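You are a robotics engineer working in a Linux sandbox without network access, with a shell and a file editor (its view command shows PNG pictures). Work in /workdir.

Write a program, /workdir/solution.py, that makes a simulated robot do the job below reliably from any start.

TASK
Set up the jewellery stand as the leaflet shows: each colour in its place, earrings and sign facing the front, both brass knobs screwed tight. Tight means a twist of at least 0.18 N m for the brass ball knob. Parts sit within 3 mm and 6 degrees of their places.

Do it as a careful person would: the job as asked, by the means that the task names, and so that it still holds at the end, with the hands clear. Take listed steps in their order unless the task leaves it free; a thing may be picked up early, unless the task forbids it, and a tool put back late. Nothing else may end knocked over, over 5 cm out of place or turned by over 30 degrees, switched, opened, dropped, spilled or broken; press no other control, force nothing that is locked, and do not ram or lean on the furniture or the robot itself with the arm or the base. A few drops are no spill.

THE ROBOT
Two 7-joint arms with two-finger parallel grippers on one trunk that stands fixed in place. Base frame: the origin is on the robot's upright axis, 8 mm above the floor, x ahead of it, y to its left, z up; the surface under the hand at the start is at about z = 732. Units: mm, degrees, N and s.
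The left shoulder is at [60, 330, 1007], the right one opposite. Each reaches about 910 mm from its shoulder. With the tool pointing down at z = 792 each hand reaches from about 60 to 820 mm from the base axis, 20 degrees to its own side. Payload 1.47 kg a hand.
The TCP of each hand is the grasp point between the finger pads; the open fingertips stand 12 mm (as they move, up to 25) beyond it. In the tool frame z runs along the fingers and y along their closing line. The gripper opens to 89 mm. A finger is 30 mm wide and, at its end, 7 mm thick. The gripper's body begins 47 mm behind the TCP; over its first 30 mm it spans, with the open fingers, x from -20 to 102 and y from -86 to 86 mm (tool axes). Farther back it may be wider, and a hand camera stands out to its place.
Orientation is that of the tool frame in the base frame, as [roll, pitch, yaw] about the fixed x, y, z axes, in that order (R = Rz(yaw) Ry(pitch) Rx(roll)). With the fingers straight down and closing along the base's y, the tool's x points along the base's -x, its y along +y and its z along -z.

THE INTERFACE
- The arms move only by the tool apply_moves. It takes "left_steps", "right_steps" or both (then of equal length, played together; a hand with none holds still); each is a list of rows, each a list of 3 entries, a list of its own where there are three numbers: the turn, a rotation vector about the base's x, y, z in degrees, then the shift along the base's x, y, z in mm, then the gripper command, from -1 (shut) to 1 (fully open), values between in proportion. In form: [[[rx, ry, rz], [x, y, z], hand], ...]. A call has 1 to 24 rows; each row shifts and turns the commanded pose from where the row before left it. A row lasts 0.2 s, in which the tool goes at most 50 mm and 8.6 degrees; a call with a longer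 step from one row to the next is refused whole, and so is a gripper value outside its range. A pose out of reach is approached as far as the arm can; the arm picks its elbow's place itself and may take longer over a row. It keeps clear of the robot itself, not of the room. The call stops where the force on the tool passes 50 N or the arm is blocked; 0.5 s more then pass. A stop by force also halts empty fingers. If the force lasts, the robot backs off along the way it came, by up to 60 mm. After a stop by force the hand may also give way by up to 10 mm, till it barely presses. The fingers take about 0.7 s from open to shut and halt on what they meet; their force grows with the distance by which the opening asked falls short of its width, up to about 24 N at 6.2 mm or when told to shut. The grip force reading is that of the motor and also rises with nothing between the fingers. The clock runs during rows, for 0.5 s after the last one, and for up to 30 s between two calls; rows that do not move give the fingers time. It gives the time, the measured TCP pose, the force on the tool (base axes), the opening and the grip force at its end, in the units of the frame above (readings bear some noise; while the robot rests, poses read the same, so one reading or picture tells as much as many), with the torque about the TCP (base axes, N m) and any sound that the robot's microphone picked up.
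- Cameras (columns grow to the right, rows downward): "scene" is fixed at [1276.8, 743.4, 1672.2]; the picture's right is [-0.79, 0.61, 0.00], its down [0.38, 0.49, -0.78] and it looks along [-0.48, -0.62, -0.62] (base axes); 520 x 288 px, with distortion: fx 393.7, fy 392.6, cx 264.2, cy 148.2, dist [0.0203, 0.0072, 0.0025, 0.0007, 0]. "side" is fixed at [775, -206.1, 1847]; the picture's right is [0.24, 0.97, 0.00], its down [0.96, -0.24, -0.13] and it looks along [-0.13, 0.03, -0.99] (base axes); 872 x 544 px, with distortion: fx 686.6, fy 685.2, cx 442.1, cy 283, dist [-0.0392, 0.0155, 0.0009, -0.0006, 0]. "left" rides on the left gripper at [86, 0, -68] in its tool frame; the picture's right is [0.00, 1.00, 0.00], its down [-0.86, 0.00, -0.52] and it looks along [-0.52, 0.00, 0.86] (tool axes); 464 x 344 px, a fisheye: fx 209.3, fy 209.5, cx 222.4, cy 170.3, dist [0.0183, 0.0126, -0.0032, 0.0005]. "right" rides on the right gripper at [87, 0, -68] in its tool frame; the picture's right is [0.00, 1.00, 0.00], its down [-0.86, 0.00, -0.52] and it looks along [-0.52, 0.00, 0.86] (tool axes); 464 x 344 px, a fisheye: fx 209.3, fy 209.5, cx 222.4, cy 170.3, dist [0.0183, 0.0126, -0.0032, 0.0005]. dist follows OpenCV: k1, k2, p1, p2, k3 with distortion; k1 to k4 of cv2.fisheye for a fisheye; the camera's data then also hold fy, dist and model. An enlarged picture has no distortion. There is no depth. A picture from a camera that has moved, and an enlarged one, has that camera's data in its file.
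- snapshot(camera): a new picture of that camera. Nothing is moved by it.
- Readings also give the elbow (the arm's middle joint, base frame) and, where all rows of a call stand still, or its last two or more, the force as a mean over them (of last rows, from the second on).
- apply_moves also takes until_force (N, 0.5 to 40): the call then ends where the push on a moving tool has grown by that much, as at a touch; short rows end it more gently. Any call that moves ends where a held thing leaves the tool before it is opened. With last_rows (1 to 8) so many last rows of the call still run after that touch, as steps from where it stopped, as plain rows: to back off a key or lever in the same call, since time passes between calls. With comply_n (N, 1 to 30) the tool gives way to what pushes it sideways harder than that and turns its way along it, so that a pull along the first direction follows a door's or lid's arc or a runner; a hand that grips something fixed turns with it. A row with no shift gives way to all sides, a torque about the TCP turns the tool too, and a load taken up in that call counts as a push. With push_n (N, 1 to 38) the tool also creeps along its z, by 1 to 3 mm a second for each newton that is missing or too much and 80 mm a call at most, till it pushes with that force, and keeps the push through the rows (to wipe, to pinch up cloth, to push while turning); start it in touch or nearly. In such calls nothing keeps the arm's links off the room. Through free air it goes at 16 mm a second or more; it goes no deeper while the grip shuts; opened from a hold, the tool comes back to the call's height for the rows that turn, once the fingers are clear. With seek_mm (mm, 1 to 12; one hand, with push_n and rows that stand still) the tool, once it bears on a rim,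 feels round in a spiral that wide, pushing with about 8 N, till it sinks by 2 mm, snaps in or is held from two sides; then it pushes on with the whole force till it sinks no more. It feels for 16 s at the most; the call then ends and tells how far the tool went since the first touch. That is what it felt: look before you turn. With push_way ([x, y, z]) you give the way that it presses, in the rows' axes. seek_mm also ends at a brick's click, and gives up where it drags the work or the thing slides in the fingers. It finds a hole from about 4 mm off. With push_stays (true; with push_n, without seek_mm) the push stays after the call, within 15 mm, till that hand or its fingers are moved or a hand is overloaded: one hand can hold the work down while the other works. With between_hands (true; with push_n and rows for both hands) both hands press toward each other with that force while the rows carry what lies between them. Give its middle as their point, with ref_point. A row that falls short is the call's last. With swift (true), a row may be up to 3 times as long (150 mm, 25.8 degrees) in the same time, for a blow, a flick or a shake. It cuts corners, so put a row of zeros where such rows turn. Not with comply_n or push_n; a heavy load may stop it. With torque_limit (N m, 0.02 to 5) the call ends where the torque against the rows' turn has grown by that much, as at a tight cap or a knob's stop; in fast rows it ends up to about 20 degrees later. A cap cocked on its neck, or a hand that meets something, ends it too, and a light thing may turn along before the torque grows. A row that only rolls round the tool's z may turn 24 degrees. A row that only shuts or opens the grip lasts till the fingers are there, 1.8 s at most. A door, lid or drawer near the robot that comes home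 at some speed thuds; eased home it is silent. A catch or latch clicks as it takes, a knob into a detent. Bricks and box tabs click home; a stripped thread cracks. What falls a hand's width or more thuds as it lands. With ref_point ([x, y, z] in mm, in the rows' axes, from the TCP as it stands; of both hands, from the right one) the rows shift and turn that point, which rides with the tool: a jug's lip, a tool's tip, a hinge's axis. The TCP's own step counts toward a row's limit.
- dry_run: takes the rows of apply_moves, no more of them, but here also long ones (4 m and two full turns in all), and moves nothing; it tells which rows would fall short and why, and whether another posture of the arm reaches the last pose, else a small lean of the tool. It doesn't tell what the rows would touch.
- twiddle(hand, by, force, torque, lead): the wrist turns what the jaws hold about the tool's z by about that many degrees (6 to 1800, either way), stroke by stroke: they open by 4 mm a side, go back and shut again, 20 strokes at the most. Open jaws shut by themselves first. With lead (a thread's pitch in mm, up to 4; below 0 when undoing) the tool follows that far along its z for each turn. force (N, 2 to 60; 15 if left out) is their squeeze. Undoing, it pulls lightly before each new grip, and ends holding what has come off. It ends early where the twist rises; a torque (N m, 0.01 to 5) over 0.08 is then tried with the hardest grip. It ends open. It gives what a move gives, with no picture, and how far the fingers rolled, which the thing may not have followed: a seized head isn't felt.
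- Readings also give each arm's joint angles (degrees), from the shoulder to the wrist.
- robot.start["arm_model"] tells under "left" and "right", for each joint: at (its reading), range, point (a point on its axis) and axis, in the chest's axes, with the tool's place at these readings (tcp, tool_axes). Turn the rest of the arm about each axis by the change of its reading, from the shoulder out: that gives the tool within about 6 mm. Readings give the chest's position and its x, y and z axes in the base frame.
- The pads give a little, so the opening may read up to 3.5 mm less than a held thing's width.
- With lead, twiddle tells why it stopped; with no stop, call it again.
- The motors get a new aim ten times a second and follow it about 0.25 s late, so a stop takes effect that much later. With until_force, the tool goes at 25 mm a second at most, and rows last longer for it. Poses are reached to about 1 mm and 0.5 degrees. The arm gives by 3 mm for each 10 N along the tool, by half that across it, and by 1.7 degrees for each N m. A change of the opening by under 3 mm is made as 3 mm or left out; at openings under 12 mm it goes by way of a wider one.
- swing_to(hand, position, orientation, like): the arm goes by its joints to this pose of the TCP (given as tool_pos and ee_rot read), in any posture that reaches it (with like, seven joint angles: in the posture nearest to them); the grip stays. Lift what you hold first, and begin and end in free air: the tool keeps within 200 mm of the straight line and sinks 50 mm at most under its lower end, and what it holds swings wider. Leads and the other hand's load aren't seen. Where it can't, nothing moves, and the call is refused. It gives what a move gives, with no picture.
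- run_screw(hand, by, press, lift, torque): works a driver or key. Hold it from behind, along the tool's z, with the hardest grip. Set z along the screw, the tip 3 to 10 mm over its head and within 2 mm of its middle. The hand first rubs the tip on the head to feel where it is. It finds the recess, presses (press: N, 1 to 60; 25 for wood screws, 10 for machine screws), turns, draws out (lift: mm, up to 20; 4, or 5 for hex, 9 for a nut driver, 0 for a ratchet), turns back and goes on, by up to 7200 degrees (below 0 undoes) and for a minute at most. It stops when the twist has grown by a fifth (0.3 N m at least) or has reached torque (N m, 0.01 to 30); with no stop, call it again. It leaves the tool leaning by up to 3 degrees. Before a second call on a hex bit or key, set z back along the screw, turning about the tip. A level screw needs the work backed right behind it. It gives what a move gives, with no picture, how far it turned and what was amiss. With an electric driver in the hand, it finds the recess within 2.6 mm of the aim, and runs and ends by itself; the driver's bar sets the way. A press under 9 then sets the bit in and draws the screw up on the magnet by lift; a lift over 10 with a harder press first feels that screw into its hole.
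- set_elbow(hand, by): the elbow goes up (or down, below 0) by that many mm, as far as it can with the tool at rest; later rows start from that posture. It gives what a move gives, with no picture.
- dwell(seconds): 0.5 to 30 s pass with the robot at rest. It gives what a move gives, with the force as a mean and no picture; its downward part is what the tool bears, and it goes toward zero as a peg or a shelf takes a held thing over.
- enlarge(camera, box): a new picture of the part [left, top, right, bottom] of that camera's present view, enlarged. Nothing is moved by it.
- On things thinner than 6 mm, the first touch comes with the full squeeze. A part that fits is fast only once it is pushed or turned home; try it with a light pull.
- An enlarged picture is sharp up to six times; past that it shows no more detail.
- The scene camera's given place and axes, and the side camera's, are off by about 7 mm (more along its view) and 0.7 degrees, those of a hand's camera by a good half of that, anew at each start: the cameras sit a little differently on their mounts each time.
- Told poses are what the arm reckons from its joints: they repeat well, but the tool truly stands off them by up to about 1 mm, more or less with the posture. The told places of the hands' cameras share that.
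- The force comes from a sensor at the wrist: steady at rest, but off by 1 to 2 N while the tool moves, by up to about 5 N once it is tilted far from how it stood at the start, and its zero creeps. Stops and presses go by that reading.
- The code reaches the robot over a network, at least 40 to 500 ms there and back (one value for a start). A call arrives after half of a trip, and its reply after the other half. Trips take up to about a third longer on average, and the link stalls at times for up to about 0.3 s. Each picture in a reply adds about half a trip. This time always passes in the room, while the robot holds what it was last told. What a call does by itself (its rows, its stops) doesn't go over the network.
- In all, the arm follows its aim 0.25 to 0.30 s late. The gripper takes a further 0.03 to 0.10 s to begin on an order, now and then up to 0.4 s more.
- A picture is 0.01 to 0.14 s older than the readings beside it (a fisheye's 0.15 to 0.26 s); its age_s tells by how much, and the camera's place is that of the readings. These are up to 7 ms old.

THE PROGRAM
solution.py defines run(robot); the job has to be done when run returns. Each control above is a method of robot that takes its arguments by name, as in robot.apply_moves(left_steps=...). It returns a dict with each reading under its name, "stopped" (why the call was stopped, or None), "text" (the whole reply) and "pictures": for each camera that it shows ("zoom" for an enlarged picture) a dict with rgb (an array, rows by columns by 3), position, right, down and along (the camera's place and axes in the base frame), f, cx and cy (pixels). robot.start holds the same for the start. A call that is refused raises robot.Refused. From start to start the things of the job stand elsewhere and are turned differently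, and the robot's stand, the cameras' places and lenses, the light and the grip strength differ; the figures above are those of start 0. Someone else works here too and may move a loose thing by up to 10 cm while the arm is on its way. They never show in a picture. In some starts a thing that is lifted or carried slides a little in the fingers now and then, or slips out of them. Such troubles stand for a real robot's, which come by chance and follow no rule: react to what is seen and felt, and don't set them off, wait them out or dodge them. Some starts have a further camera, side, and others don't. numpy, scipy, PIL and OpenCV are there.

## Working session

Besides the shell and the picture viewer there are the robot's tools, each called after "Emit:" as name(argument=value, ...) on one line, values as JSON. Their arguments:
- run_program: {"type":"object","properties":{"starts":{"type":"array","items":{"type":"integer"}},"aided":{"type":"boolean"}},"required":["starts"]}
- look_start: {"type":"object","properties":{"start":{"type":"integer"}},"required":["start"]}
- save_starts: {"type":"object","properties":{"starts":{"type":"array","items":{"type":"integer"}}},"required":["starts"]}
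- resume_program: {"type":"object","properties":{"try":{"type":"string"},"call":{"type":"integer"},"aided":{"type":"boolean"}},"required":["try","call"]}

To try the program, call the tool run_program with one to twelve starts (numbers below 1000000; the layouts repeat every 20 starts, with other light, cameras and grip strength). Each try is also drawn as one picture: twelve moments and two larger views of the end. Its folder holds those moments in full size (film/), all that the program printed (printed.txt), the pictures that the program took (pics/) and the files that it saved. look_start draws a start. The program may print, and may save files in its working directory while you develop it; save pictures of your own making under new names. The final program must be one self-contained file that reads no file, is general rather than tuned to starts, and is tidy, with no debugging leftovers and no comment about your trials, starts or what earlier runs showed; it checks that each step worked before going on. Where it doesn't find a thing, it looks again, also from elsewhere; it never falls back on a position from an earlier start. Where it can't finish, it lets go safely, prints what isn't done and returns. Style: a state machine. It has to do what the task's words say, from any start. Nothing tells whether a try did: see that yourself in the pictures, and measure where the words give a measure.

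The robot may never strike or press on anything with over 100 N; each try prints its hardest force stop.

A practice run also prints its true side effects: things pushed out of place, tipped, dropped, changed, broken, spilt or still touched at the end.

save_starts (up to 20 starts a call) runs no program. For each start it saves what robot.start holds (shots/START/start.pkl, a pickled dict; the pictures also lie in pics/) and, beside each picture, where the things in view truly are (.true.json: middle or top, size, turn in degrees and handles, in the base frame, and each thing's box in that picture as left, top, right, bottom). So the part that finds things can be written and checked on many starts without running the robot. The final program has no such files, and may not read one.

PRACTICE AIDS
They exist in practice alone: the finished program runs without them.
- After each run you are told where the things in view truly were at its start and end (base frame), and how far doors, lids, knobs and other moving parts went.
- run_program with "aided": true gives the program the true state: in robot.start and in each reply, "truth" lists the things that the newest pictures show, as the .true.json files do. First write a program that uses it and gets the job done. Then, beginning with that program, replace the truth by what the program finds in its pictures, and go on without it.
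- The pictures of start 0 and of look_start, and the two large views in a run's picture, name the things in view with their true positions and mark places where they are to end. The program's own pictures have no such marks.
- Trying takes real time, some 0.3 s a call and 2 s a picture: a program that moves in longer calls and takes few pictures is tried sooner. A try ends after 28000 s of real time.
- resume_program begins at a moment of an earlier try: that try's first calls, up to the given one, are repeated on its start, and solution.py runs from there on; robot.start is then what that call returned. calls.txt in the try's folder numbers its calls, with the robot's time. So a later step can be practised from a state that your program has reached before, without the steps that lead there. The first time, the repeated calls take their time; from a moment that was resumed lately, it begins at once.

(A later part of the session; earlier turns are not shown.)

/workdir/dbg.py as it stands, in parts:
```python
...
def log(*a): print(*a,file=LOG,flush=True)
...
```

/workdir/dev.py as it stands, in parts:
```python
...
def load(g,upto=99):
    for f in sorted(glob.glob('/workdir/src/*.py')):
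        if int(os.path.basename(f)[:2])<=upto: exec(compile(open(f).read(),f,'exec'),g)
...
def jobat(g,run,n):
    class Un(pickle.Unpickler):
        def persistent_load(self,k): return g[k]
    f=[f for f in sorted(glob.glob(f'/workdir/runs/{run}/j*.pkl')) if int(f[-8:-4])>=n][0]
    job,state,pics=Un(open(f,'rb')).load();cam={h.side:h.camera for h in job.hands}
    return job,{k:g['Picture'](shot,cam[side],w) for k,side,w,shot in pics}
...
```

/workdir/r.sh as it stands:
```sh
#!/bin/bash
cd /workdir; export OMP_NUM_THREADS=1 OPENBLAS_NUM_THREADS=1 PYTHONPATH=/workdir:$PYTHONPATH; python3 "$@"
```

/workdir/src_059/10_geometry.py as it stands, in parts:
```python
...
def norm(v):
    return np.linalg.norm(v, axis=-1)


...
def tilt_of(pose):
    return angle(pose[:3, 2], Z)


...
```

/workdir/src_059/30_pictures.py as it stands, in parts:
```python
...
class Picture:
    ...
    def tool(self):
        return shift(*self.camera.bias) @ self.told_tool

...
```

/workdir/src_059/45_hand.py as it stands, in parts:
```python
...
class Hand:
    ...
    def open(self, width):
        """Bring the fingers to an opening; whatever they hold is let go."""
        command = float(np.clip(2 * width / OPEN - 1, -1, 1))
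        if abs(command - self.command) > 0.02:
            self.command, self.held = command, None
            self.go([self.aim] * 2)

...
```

View /workdir/v/a.png

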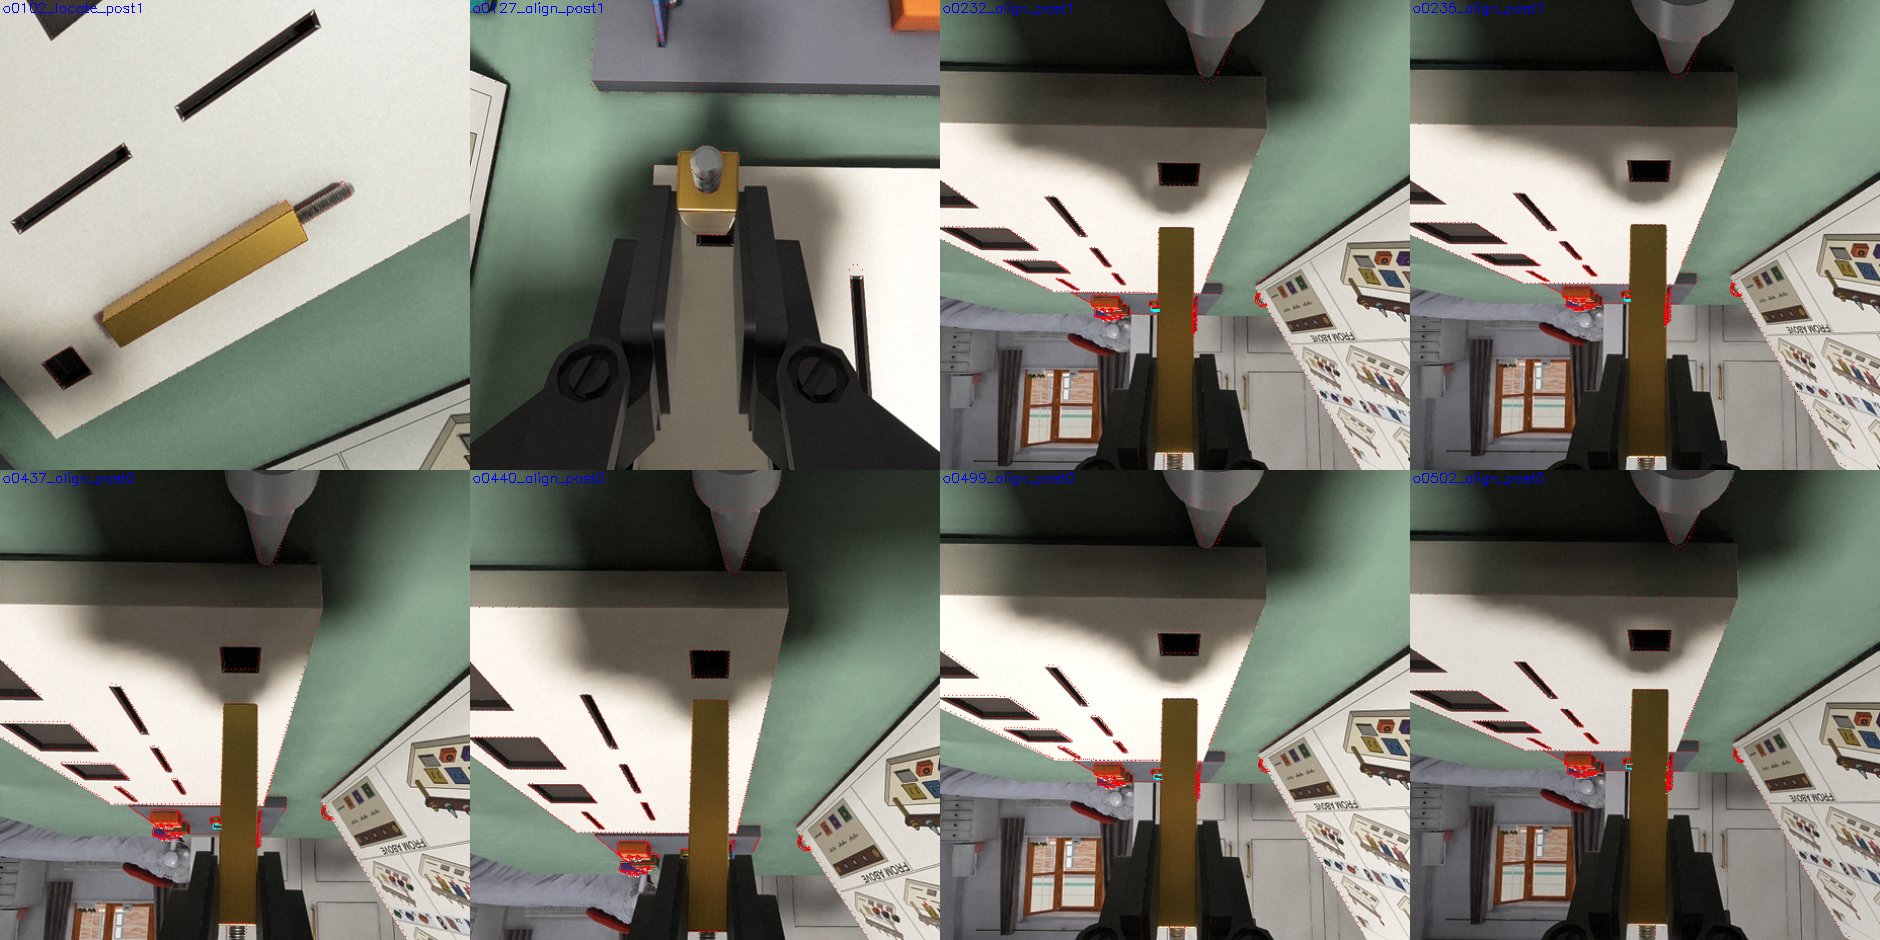

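```bash
cd /workdir && cat > m74.py <<'E'
from dev import *
load(globals())
for run,key in [('060_start346','seat_knob0'),('060_start337','seat_knob0'),('060_start346','seat_post')]:
    js=sorted(int(f[-8:-4]) for f in glob.glob(f'runs/{run}/j*.pkl'));pr=[]
    for l in open(f'runs/{run}/log.txt'):
        if l.startswith('   press'): pr.append(np.array(l.split('[')[1].split(']')[0].split(),float))
        elif key in l:
            n=int(l.split()[0]);job,_=jobat(globals(),run,max(j for j in js if j<n));h=job.hand
            T=[(t['centre'],t['tilt']) for t in h.link.readings['truth'] if 'post' in t['name'] and norm(np.array(t['centre'][:2])-job.target[:2,3])<20]
            print(n,l.split()[2][:5],'tg',job.target[:3,3],'ahead',np.cross(h.tool[:3,1],Z)[:2],'p1',pr[0],T, (np.array(T[0][0])-h.held.middle,round(tilt_of(h.held.pose),1)) if 'post' in key and T else '');pr=[]
        elif not l.startswith(' '): pr=[]
E
./r.sh m74.py | cut -c1-200;  grep -h "seat_knob.*RELEASE" runs/05[078]*/log.txt runs/060*/log.txt | sed 's/.*RELEASE \[//' | awk '{print $3}' | sort -n | tr '\n' ' '
```

```text
810 CARRY tg [ 697.76 -102.03  848.21] ahead [-0.82  0.58] p1 [ 0.8 -0.2 -1.8] [([698.0, -100.0, 805.0], 0)] 
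819 CARRY tg [ 699.17 -100.28  848.14] ahead [-0.81  0.58] p1 [ 0.6 -1.6 -1.9] [([698.0, -100.0, 806.0], 1)] 
828 CARRY tg [ 699.46 -100.78  848.02] ahead [-0.81  0.58] p1 [ 0.3 -0.4 -1.9] [([698.0, -100.0, 806.0], 1)] 
837 SETBA tg [698.55 -99.45 848.02] ahead [-0.81  0.58] p1 [ 0.3 -0.7 -1.5] [([698.0, -100.0, 806.0], 1)] 
866 CARRY tg [ 698.11 -100.19  847.99] ahead [-0.81  0.59] p1 [ 0.3 -1.8 -1.6] [([698.0, -99.0, 806.0], 1)] 
875 CARRY tg [ 698.73 -100.44  847.83] ahead [-0.81  0.58] p1 [ 0.6 -1.6 -1. ] [([698.0, -99.0, 806.0], 1)] 
884 CARRY tg [ 698.19 -100.28  848.23] ahead [-0.81  0.59] p1 [ 0.8 -0.7 -2. ] [([698.0, -99.0, 806.0], 1)] 
893 SETBA tg [ 698.08 -100.32  848.02] ahead [-0.82  0.58] p1 [ 0.7 -0.7 -0.9] [([698.0, -99.0, 806.0], 1)] 
920 RELEA tg [699.24 -99.53 848.91] ahead [ 1.  -0.1] p1 [ 0.3 -1.1 -1.8] [([698.0, -99.0, 806.0], 1)] 
312 CARRY tg [ 672.98 -110.87  846.82] ahead [-0.9  -0.43] p1 [ 1.5  0.4 -5.3] [([673.0, -110.0, 804.0], 1)] 
321 CARRY tg [ 671.34 -110.08  846.67] ahead [-0.9  -0.44] p1 [ 0.9  0.5 -4.6] [([673.0, -109.0, 804.0], 0)] 
330 CARRY tg [ 671.14 -109.78  846.75] ahead [-0.9  -0.44] p1 [ 1.1  0.6 -4.7] [([672.0, -109.0, 804.0], 1)] 
339 SETBA tg [ 671.75 -110.47  846.65] ahead [-0.9  -0.44] p1 [ 1.1  0.5 -4.9] [([673.0, -110.0, 804.0], 0)] 
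362 RELEA tg [ 673.02 -111.04  847.23] ahead [ 0.18 -0.98] p1 [ 0.5  0.4 -5. ] [([673.0, -109.0, 804.0], 0)] 
125 CARRY tg [654.51 143.59 747.97] ahead [ 0.16 -0.99] p1 [ 0.1 -0.1  0. ] [([658.0, 140.0, 844.0], 0)] (array([-1.97,  1.35, -1.02]), 0.2)
135 CARRY tg [657.78 145.44 749.86] ahead [ 0.17 -0.99] p1 [ 0.1 -0.1 -3. ] [([655.0, 142.0, 842.0], 0)] (array([-0.45, -0.67,  2.39]), 0.5)
144 CARRY tg [657.42 145.46 749.85] ahead [ 0.18 -0.98] p1 [ 0.1 -0.2 -4.4] [([657.0, 146.0, 845.0], 0)] (array([-0.07, -0.05,  2.97]), 0.3)
154 SETBA tg [657.55 145.4  749.73] ahead [ 0.17 -0.99] p1 [ 0.4  0.  -3.1] [([658.0, 145.0, 844.0], 1)] (array([ 0.46, -0.69,  2.1 ]), 0.3)
190 CARRY tg [658.4  141.11 750.17] ahead [-0.17  0.99] p1 [ 0.5  0.6 -4.2] [([658.0, 144.0, 844.0], 9)] (array([-0.11,  3.31,  1.51]), 0.2)
200 SETBA tg [658.33 141.15 750.18] ahead [-0.17  0.99] p1 [ 0.2 -0.4 -3.8] [([657.0, 144.0, 843.0], 9)] (array([-0.5 ,  3.12,  1.26]), 0.1)
243 CARRY tg [698.31 -99.57 750.61] ahead [-0.16  0.99] p1 [-0.2  0.7 -5.4] [([699.0, -104.0, 844.0], 3)] (array([ 0.79, -4.46,  1.03]), 0.0)
253 CARRY tg [698.53 -99.72 750.54] ahead [-0.16  0.99] p1 [-0.1 -0.1 -4.4] [([699.0, -105.0, 843.0], 3)] (array([-0.04, -4.57,  0.58]), 0.2)
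263 SETBA tg [698.19 -99.61 750.26] ahead [-0.16  0.99] p1 [-0.2  1.  -5. ] [([699.0, -104.0, 844.0], 4)] (array([ 0.41, -4.  ,  0.85]), 0.4)
346 RELEA tg [658.68 140.38 750.69] ahead [-0.99 -0.16] p1 [  0.3   0.3 -15. ] [([658.0, 140.0, 843.0], 0)] (array([-0.55,  0.14,  0.59]), 0.3)
447 CARRY tg [698.44 -99.57 750.81] ahead [-0.16  0.99] p1 [ 0.2  0.  -3.6] [([698.0, -99.0, 844.0], 6)] (array([-0.12,  1.18,  1.17]), 0.4)
457 CARRY tg [698.59 -99.76 750.86] ahead [-0.16  0.99] p1 [ 0.3  0.  -4.9] [([698.0, -98.0, 844.0], 6)] (array([-0.88,  1.4 ,  1.18]), 0.4)
467 SETBA tg [698.51 -99.91 751.39] ahead [-0.16  0.99] p1 [ 0.3 -0.1 -4.6] [([698.0, -98.0, 844.0], 6)] (array([-0.54,  1.65,  0.31]), 0.1)
510 CARRY tg [698.55 -99.8  750.92] ahead [-0.16  0.99] p1 [-0.3  0.5 -4.7] [([698.0, -104.0, 842.0], 2)] (array([ 0.02, -4.31,  0.37]), 0.4)
520 CARRY tg [698.49 -99.6  751.14] ahead [-0.16  0.99] p1 [-0.2  0.4 -4.7] [([699.0, -104.0, 843.0], 2)] (array([ 0.23, -3.98, -0.12]), 0.2)
530 SETBA tg [698.53 -99.85 751.34] ahead [-0.16  0.99] p1 [-0.1  0.6 -3.4] [([699.0, -104.0, 844.0], 2)] (array([ 0.45, -3.93,  0.41]), 0.2)
562 CARRY tg [ 698.56 -100.13  750.98] ahead [ 0.16 -0.99] p1 [-0.2 -0.9 -6. ] [([699.0, -101.0, 843.0], 0)] (array([ 0.16, -0.34,  0.55]), 0.2)
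570 RELEA tg [698.86 -99.89 751.06] ahead [ 0.18 -0.98] p1 [-0.1 -0.3 -6.8] [([698.0, -101.0, 843.0], 1)] (array([-0.05, -0.51,  0.15]), 0.5)
4. 4.5 5. 5. 5. 5. 5. 5.3 5.3 5.4 5.4 5.4 5.4 5.5 5.5 5.5 5.5 5.6 5.6 5.7 5.7 5.8 5.9 5.9 5.9 5.9 5.9 5.9 5.9 6.1 6.1 6.1 6.1 6.2 6.2 6.2 6.2 6.3 7. 8. 
```

```bash
cd /workdir; for d in src_old1 src_035 src_036 src_042 src_044 src_047; do grep -ho '"knob": ("post[^)]*)\|"knob": ([0-9., ]*)' $d/*.py | tr '\n' ' '; echo $d; done; grep -B7 "seat_knob.*RELEASE \[[ 0-9.-]* [78]\.  " runs/05[078]*/log.txt runs/060*/log.txt | grep "press\|seat" | cut -c6-140; echo; python3 - <<'E'
import glob,numpy as np
for f in sorted(glob.glob('/workdir/runs/0[3-6]*/log.txt')):
    pr=[];o=[]
    for l in open(f):
        if l.startswith('   press'): pr.append(float(l.split('[')[1].split(']')[0].split()[2]))
        elif 'seat_knob' in l: o.append(l.split()[2][0]+str(pr)+(l.split('[')[1].split()[2] if 'RELEASE' in l else ''));pr=[]
        elif not l.startswith(' '): pr=[]
    if any(x[0]!='R' or ',' in x for x in o): print(f[14:-8],*o)
E
```

```text
"knob": ("post", 9) "knob": (15, 30) src_old1
"knob": ("post", 9, 6.3) "knob": (15, 30) src_035
"knob": ("post", 9, 6.3) "knob": (15, 30) src_036
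"knob": ("post", 9, 6.3) "knob": (15, 30) src_042
"knob": ("post", 9, 6.3) "knob": (15, 30) src_044
"knob": ("post", 9, 6.3) "knob": (15, 30) src_047
050_start92/log.txt-   press [ 1.3 -0.6 -3.8] [-0.3 -0.8  5.2]
050_start92/log.txt-   press [0.5 0.1 0. ] [ 0.8 -0.3  6. ]
050_start92/log.txt-   press [ 1.7 -0.5 -4.5] [ 0.5 -0.8  5.6]
050_start92/log.txt:220 seat_knob1 RELEASE [ 0.8 -0.6  8.  -0.2 -0.4  0.2] [ 0.5 -0.8  5.6] 0s
057_start306/log.txt-   press [ 0.1 -0.6 -4.8] [0.6 0.3 5.1]
057_start306/log.txt-   press [ 0.   0.1 -0.1] [0.7 0.  4.8]
057_start306/log.txt-   press [ 0.1 -0.6 -3.9] [0.2 1.1 5.8]
057_start306/log.txt:355 seat_knob0 RELEASE [-0.1 -0.6  7.  -0.4 -0.4  0.3] [0.2 1.1 5.8] 0s

035_start60 R[-5.3]5.9 R[-4.9, 0.0, -4.5]6.8
035_start62 C[-2.3, 0.4] C[-1.8, 0.0] C[-2.5, 0.0] R[-6.8]5.1 R[-5.1]6.2
035_start63 R[-5.7]5.2 R[-4.7, 0.0, -4.0]6.6
036_start73 R[-2.2, 0.0, -4.2]9.1 R[-5.4]6.3
038_start68 R[-5.0, -0.1]6.2 R[-5.6, 0.0, -4.7]6.5
042_start77 C[-2.0, 0.1] R[-5.4]5.4 R[-5.9, -0.1]6.2
044_start74 R[-4.9]6.1 C[-1.0, 0.0] C[-1.1, -0.3] R[-5.5]6.1
044_start78 R[-5.7]5.4 C[-4.8, 0.0] R[-5.3]6.2
044_start96 R[-3.8, 0.0, -2.8]7.4 R[-5.3]5.6
048_start87 C[-3.0, 0.0] R[-6.3]4.8 R[-4.8, 0.0]6.2
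048_start91 C[-1.6, 0.0] R[-4.9]6.1 R[-5.5, -0.1, -5.3]6.2
048_start94 C[-0.4, 0.0] R[-4.6, 0.0, -6.0]6.2 R[-4.9]6.2
050_start92 R[-3.8, 0.0, -4.5]8. C[-3.5, -0.3] C[-4.7, -0.1] C[-4.8, 0.0] R[-5.6]6.1
050_start95 C[-2.2, 0.0] R[-7.0]4.5 R[-5.5]5.5
050_start98 R[-6.7]5. R[-4.6, 0.0]6.3
050_start99 C[-2.1, 0.1] C[-1.6, 0.0] R[-7.0]5. R[-5.6]6.1
057_start306 R[-4.6, -0.1]4. R[-4.8, -0.1, -3.9]7.
057_start311 C[-1.6, 0.0] R[-6.1]5.7 R[-5.8]5.5
058_start326 R[-5.6]5.4 C[-3.2, -0.1] R[-6.4]5.
058_start331 C[-1.1, 0.0] C[-2.1, 0.0] C[-2.2, -0.1] R[-5.9]5.3 R[-5.6]5.4
058_start332 C[-1.6, 0.0] R[-6.3]5.7 R[-5.3]6.2
060_start337 R[-5.1, 0.0, -3.5]6.1 C[-5.3, 0.0] C[-4.6, -0.2] C[-4.7, -0.1] S[-4.9, -0.1] R[-5.0]6.2
060_start346 C[-2.6, -0.1] R[-6.0]5.5 C[-1.8, -0.2] C[-1.9, 0.0] C[-1.9, -0.1] S[-1.5, 0.0] C[-1.6, 0.0] C[-1.0, 0.2] C[-2.0, -0.1] S[-0.9, -0.1] R[-1.8, 0.0]5.6
```

```bash
cd /workdir && wc -l src/*.py && cat src/45_hand.py
```

```text
   232 src/10_geometry.py
   214 src/20_kit.py
   329 src/30_pictures.py
   434 src/35_scene.py
    95 src/40_arm.py
   334 src/45_hand.py
   461 src/50_plan.py
   126 src/55_look.py
   423 src/60_job.py
  2648 total
# ---------------------------------------------------------------------------
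# The hands: moving, gripping and looking
# ---------------------------------------------------------------------------

ROWS_PER_CALL, SETTLING_ROWS = 24, 3
HIGH = 1130.0


class Setback(Exception):
    """A step has not worked out; the job goes on from a fresh look."""


def pointing_down(point, azimuth, lean=0.0):
    """A tool pose with the camera's side toward the azimuth, and the fingers leaning that way."""
    return shift(*point) @ turn(azimuth * Z) @ turn(-lean * Y) @ turn(180 * X)


def straight(start, end, step=30.0):
    """The poses on a straight line, without the first, at most step mm apart."""
    count = int(max(norm(end[:3, 3] - start[:3, 3]) / step, norm(turn_between(start, end)) / 6)) + 1
    return [blend(start, end, share) for share in np.arange(1, count + 1) / count]


class Link:
    """The robot, with its latest readings."""

    def __init__(self, robot):
        self.robot, self.readings = robot, dict(robot.start)

    def call(self, name, **arguments):
        try:
            reply = getattr(self.robot, name)(**arguments)
        except self.robot.Refused as refusal:
            raise Setback(f"{name} was refused: {refusal}") from refusal
        self.readings.update(reply)
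        return reply


class Hand:
    def __init__(self, link, scene, side):
        self.link, self.scene, self.side, self.sign = link, scene, side, 1 if side == "left" else -1
        self.arm, self.camera = Arm(link.readings, side), None
        shot = link.readings["pictures"].get(side) or link.call("snapshot", camera=side)["pictures"][side]
        self.camera = Camera(shot, self.tool)
        self.rest = pointing_down([400, 600 * self.sign, HIGH - 60], 30 * self.sign, 5)
        self.other = None
        self.aim, self.command = self.tool, 1.0
        self.held, self.grip, self.width = None, None, 0.0

    def reading(self, name):
        return np.array(self.link.readings[f"{self.side}_{name}"], float)

    @property
    def tool(self):
        pose = shift(*self.reading("tool_pos") + (self.camera.bias if self.camera else 0))
        pose[:3, :3] = Rotation.from_euler("xyz", self.reading("ee_rot"), degrees=True).as_matrix()
        return pose

    @property
    def opening(self):
        return float(np.clip(self.reading("grip_width"), 0, OPEN))

    @property
    def weight(self):
        return -self.reading("force")[2]

    @property
    def twisted(self):
        """Whether the elbow has crept far to one side, as it does over many moves."""
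        _, pitch, swivel = np.abs(self.reading("joint angles")[:3])
        return swivel * max(0.2, np.sin(np.radians(pitch))) > 18

    def call(self, name, **arguments):
        reply = self.link.call(name, **arguments)
        if self.held:
            self.held.pose = self.tool @ self.grip
        if name not in ("snapshot", "enlarge"):
            self.aim = self.tool
        return reply

    def move(self, path, **options):
        """Go through a list of poses, one in each row. Returns why the robot stopped short, or None."""
        rows = [[turn_between(a, b).tolist(), (b - a)[:3, 3].tolist(), self.command]
                for a, b in zip([self.aim, *path], path)]
        for first in range(0, len(rows), ROWS_PER_CALL):
            steps = {f"{self.side}_steps": rows[first:first + ROWS_PER_CALL]}
            stopped = self.call("apply_moves", **steps, **options)["stopped"]
            if self.held and (self.opening < min(3, 0.4 * self.width) or "left the tool" in (stopped or "")):
                lost, self.held = self.held, None
                lost.pose = shift(z=-self.scene.gap_below(lost.shape, lost.pose)) @ lost.pose
                lost.doubtful = lost.kind in SLOTTED
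                raise Setback(f"the {lost} has slipped out of the fingers")
            if stopped:
                return stopped
        if "push_n" not in options and norm((path[-1] - self.tool)[:3, 3]) < 2:
            self.aim = blend(path[-1], self.tool, 0.5)  # The joints stick a little, so a reading is only half believed.
        return None

    def go(self, path):
        """Move through free air."""
        stopped = self.move(path)
        if stopped:
            raise Setback(f"the {self.side} arm was stopped: {stopped}")

    def lower_to(self, tool):
        """Come straight down to a pose, feeling for anything in the way. Returns the height that is left."""
        top = max(0, (self.aim - tool)[2, 3])
        first, *others = [shift(z=z) @ tool for z in (*range(302, 13, -8), 8, 4, 1.5, 0, 0) if z <= top]
        self.move(straight(self.aim, first) + others, until_force=5)
        return (self.tool - tool)[2, 3]

    def descend(self, tool):
        if self.lower_to(tool) > 2:
            raise Setback("the fingers have met something on their way down")

    def twist(self, axis_point):
        """The torque (N m) with which the fingers turn something clockwise about an upright axis."""
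        lever = (self.tool[:3, 3] - axis_point) / 1000
        return (self.reading("wrist_torque") + np.cross(lever, self.reading("force")))[2]

    def press(self, depth, force):
        """Sink by about a depth until the tool bears down with a force, giving way to the sides."""
        self.move([self.aim] * min(ROWS_PER_CALL, int(8 + depth / 2.5)), push_n=force, push_way=[0, 0, -1], comply_n=1)

    def slide(self, path, force):
        """Go along a level path while bearing down with a force."""
        self.move(path, push_n=force, push_way=[0, 0, -1])

    def rise(self, height):
        start = self.aim
        self.go([shift(z=min(z, height)) @ start for z in (2, 6, *np.arange(14, height + 12 * SETTLING_ROWS, 12))])

    def open(self, width):
        """Bring the fingers to an opening; whatever they hold is let go."""
        command = float(np.clip(2 * width / OPEN - 1, -1, 1))
        if abs(command - self.command) > 0.02:
            self.command, self.held = command, None
            self.go([self.aim] * 2)

    def shut(self, width):
        """Shut the fingers. Returns whether they have met something of about that width."""
        self.open(0)
        return max(0.3 * width, width - 4) < self.opening < width + 4

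    def pinch(self, part, width):
        """Take hold of a part. Returns whether that has worked."""
        if self.shut(width):
            grip = inverse(self.tool) @ part.pose
            self.held, self.width = part, self.opening
            self.grip = shift(y=-apply(grip, part.shape.middle * Z)[1]) @ grip
        return self.held is not None

    def lift(self, height, own_weight):
        """Lift the held part and return True, or put it back if it slides far or brings something else along."""
        for risen, step in ((6, 6), (height, height - 6)):
            self.rise(step)
            if self.weight > own_weight + 3 or self.opening < self.width - 4:
                self.press(risen, 3)
                self.open(self.width + 8)
                return False
        return True

    def regrip(self, picture):
        """Measure how the held part sits in the fingers. Returns whether it has slid."""
        part, tool, solids = self.held, self.tool, self.scene.solids(self.held)
        line_of_sight = turn(swing(Z, unit(apply(self.grip, part.shape.middle) - CAMERA_PLACE)))

        def fitted(tilt, reach, spreads):
            def pose_of(values):
                slide = shift(*apply(line_of_sight, values[:3])) @ turn(values[3:] + tilt * Y, 15 * Z)
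                return tool @ slide @ self.grip

            return pose_of(adjust([(picture, part.shape, pose_of, solids)], spreads, reach))

        def evidence(pose):
            """Only edges that run across the picture speak for a slide; a long or upward one needs more of them."""
            matches, normals = edge_matches(picture, part.shape, pose, solids)
            way = norm(apply(pose, part.shape.cloud) - apply(snug, part.shape.cloud)).max()
            rise = (apply(pose, part.shape.middle) - apply(snug, part.shape.middle))[2]
            belief = np.interp(way, [0, 1.5, 30], [1, 0.75, 0.35]) * np.interp(rise, [1.5, 6], [1, 0.5])
            return belief * matches.sum() / max(len(matches), 1) * (matches @ normals[:, 1] ** 2)

        snug = fitted(0, 2.5, [0.3, 0.3, 0.3, 1, 0.15, 1])
        slid = [fitted(tilt, reach, [6, 1, depth, 1, 8, 1])
                for tilt in both_ways((8, 16, 26)) for reach, depth in ((4, 0.3), (4, 6), (10, 6))]
        pose = max([snug, *slid], key=evidence)
        moved = norm(apply(pose, part.shape.middle) - part.middle) > 3 or angle(pose[:3, 2], part.pose[:3, 2]) > 4
        part.pose, self.grip = pose, inverse(tool) @ pose
        return moved

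    def withdraw(self):
        """Set down whatever the hand holds, let go, and rise clear."""
        if self.held:
            self.lower_to(shift(z=-max(0, self.scene.gap_below(self.held.shape, self.held.pose))) @ self.aim)
        if self.command < -0.9 and self.opening > 1:
            self.open(self.opening + 12)
        self.held = None
        if self.room(self.tool, self.opening) < 10:
            self.rise(HOVER)

    def room(self, tool, opening):
        """The gap between the scene and the hand, with what it holds, at a pose."""
        gap = self.scene.room(hand_shape(round(opening)), tool, self.held)
        return min(gap, self.scene.room(self.held.shape, tool @ self.grip, self.held)) if self.held else gap

    def sweep_room(self, tool, *openings):
        """The same, at its least, while the fingers go from one opening to another."""
        return min(self.room(tool, opening) for opening in np.linspace(*openings, 5))

    def hover(self, tool, opening):
        """Set the fingers, where they can sweep nothing along, and go to above a pose."""
        height = next(z for z in itertools.count(0, 15)
                      if self.sweep_room(shift(z=z) @ self.tool, self.opening, opening) > 3)
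        if height:
            self.rise(height)
        self.open(opening)
        self.travel(shift(z=HOVER) @ tool)
        self.clear_elbow(tool)

    def clear_elbow(self, tool):
        """Raise the elbow if the arm would come near something on its way to a pose. Returns whether it is clear."""
        def gap():
            postures = self.arm.follow(self.reading("joint angles"), straight(self.tool, tool))
            return 0 if postures is None else self.scene.room_for_balls(*self.arm.balls(postures), self.held).min()

        if gap() < 12:
            self.call("set_elbow", hand=self.side, by=150)
        return gap() > -3

    def passable(self, path, caution):
        """Whether the arm can follow a path and keeps clear of the scene, the more so the greater the caution."""
        postures = self.arm.follow(self.reading("joint angles"), path)
        if postures is None:
            return False
        middles, radii = self.arm.balls(np.vstack([self.reading("joint angles"), postures]))
        gaps = self.scene.room_for_balls(middles, radii, self.held)
        if gaps.min() < min(5.0, gaps[0] - 1):
            return False
        poses = [self.tool, *path]
        ends = [(pose[:3, 3], self.room(pose, self.opening)) for pose in (poses[0], poses[-1])]
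        for pose in (pose for a, b in zip(poses, path) for pose in straight(a, b, 14.0)):
            needed = min(9 * caution, *(gap - 1 + 0.15 * caution ** 2 * norm(pose[:3, 3] - end) for end, gap in ends))
            if self.room(pose, self.opening) < needed:
                return False
        return True

    def routes(self, goal):
        """Paths to a pose, lowest first: up, across as the joints go, and down. The wrist may turn early or late."""
        start = self.tool
        if norm((goal - start)[:3, 3]) < 80 and norm(turn_between(start, goal)) < 25:
            yield straight(start, goal)
        levels = min(start[2, 3], goal[2, 3]) + np.array([0, 20, 45, 75, 110, 150, 200, 260, 330])
        for lead, level in itertools.product((0, 0.7, -0.7), levels):
            tops = []
            for end in (start, goal):
                inward = unit((self.arm.shoulder - end[:3, 3]) * [1, 1, 0])
                above = shift(z=max(0, level - end[2, 3])) @ end
                postures, strains = self.arm.postures([shift(*by * inward) @ above for by in (0, 10, 25, 50, 100, 170)])
                tops.append(postures[np.argmax(strains < np.inf)])
            halfway = tops[0] + (tops[1] - tops[0]) * (1 + lead * np.sign(np.arange(7) - 3.5)) / 2
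            across = self.arm.forward(np.r_[np.linspace(tops[0], halfway, 120), np.linspace(halfway, tops[1], 120)])[0]
            length = np.cumsum([max(norm((b - a)[:3, 3]) / (32 if self.held else 42), norm(turn_between(a, b)) / 6.5)
                                for a, b in zip(across, across[1:])])
            steps = np.flatnonzero(np.diff(np.floor(length), prepend=0))
            yield straight(start, across[0]) + list(across[steps]) + [across[-1]] + straight(across[-1], goal)

    def try_travel(self, goal):
        """Go to a pose if there is a clear path to it. Returns whether there was one."""
        if goal is not self.rest:
            self.other.park()
            if self.twisted and not self.held:
                self.park()
        for _ in range(2):
            for caution, path in itertools.product((1.0, 0.3), self.routes(goal)):
                if self.passable(path, caution):
                    self.go(path + [goal] * SETTLING_ROWS)
                    return True
            self.call("set_elbow", hand=self.side, by=150)
        return False

    def travel(self, goal):
        if not self.try_travel(goal):
            raise Setback(f"the {self.side} arm finds no clear way")

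    def park(self):
        if norm((self.rest - self.tool)[:3, 3]) > 70 or self.twisted:
            self.try_travel(self.rest)
            self.unfold()

    def unfold(self):
        """From any posture: rise above everything on the table, and swing to the place of rest."""
        self.move(straight(self.tool, shift(z=max(0, HIGH - self.tool[2, 3])) @ self.tool))
        above = shift(z=HIGH - self.rest[2, 3]) @ self.rest
        self.call("swing_to", hand=self.side, position=above[:3, 3].tolist(),
                  orientation=Rotation.from_matrix(above[:3, :3]).as_euler("xyz", degrees=True).tolist(),
                  like=self.arm.postures(above)[0][0].tolist())

    def snapshot(self):
        return Picture(self.call("snapshot", camera=self.side)["pictures"][self.side], self.camera, self.opening)

    def zoom(self, point, radius):
        """An enlarged picture of what lies within a radius of a point."""
        wide, seen = self.camera.wide, apply(inverse(self.tool @ self.camera.mount), point)
        half = np.clip(wide.shot["f"] * np.arctan(radius / norm(seen)), 24, 0.4 * wide.size.min())
        middle = np.clip(wide.lens(seen), half, wide.size - half)
        reply = self.call("enlarge", camera=self.side, box=[*(middle - half).tolist(), *(middle + half).tolist()])
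        return Picture(reply["pictures"]["zoom"], self.camera, self.opening)

    def viewpoints(self, point, distance, earlier, part):
        """Poses from which the camera sees a point from another side than the earlier pictures, the best first."""
        azimuth = heading(point - self.arm.shoulder)
        sides = np.array([turn(bearing * Z)[:3, :3] @ turn(slant * Y)[:3, 2]
                          for slant in (8, 20, 32, 45) for bearing in range(0, 360, 30)])
        targets = point + np.vstack([circle(8, 6, 6), [[0, 0, 6]]])
        tools, costs = [], []
        for side in sides:
            eye = point + distance * side
            hidden = np.any([shape.hides(apply(inverse(pose), targets), apply(inverse(pose), eye))
                             for shape, pose in self.scene.solids(part)], axis=0).mean()
            cost = (8 * hidden + abs(angle(side, Z) - 24) / 15
                    + sum(max(0, 32 - angle(side, picture.eye - point)) / 5 for picture in earlier))
            if part and part.doubtful and abs(part.pose[2, 0]) < 0.5:
                cost += angle(side, part.pose[:3, 0]) / 3
            for twist, lean in itertools.product((-70, -35, 0, 35, 70), (0, 15, 30, 45)):
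                tool = pointing_down(eye, azimuth + twist, lean) @ shift(*-self.camera.mount[:3, 3])
                off_centre = angle((tool @ self.camera.mount)[:3, :3] @ [0, -0.15, 1], -side)
                if off_centre < 24:
                    tools.append(tool)
                    costs.append(cost + (off_centre / 18) ** 2 + norm(turn_between(self.tool, tool)) / 150)
        postures, strains = self.arm.postures(tools)
        costs = np.where(self.scene.room_for_balls(*self.arm.balls(postures)) > 25, costs + strains, np.inf)
        for index in np.argsort(costs)[:np.isfinite(costs).sum()]:
            if tools[index][2, 3] > self.scene.table + 90 and self.sweep_room(tools[index], 0, OPEN) >= 12:
                yield tools[index]
```

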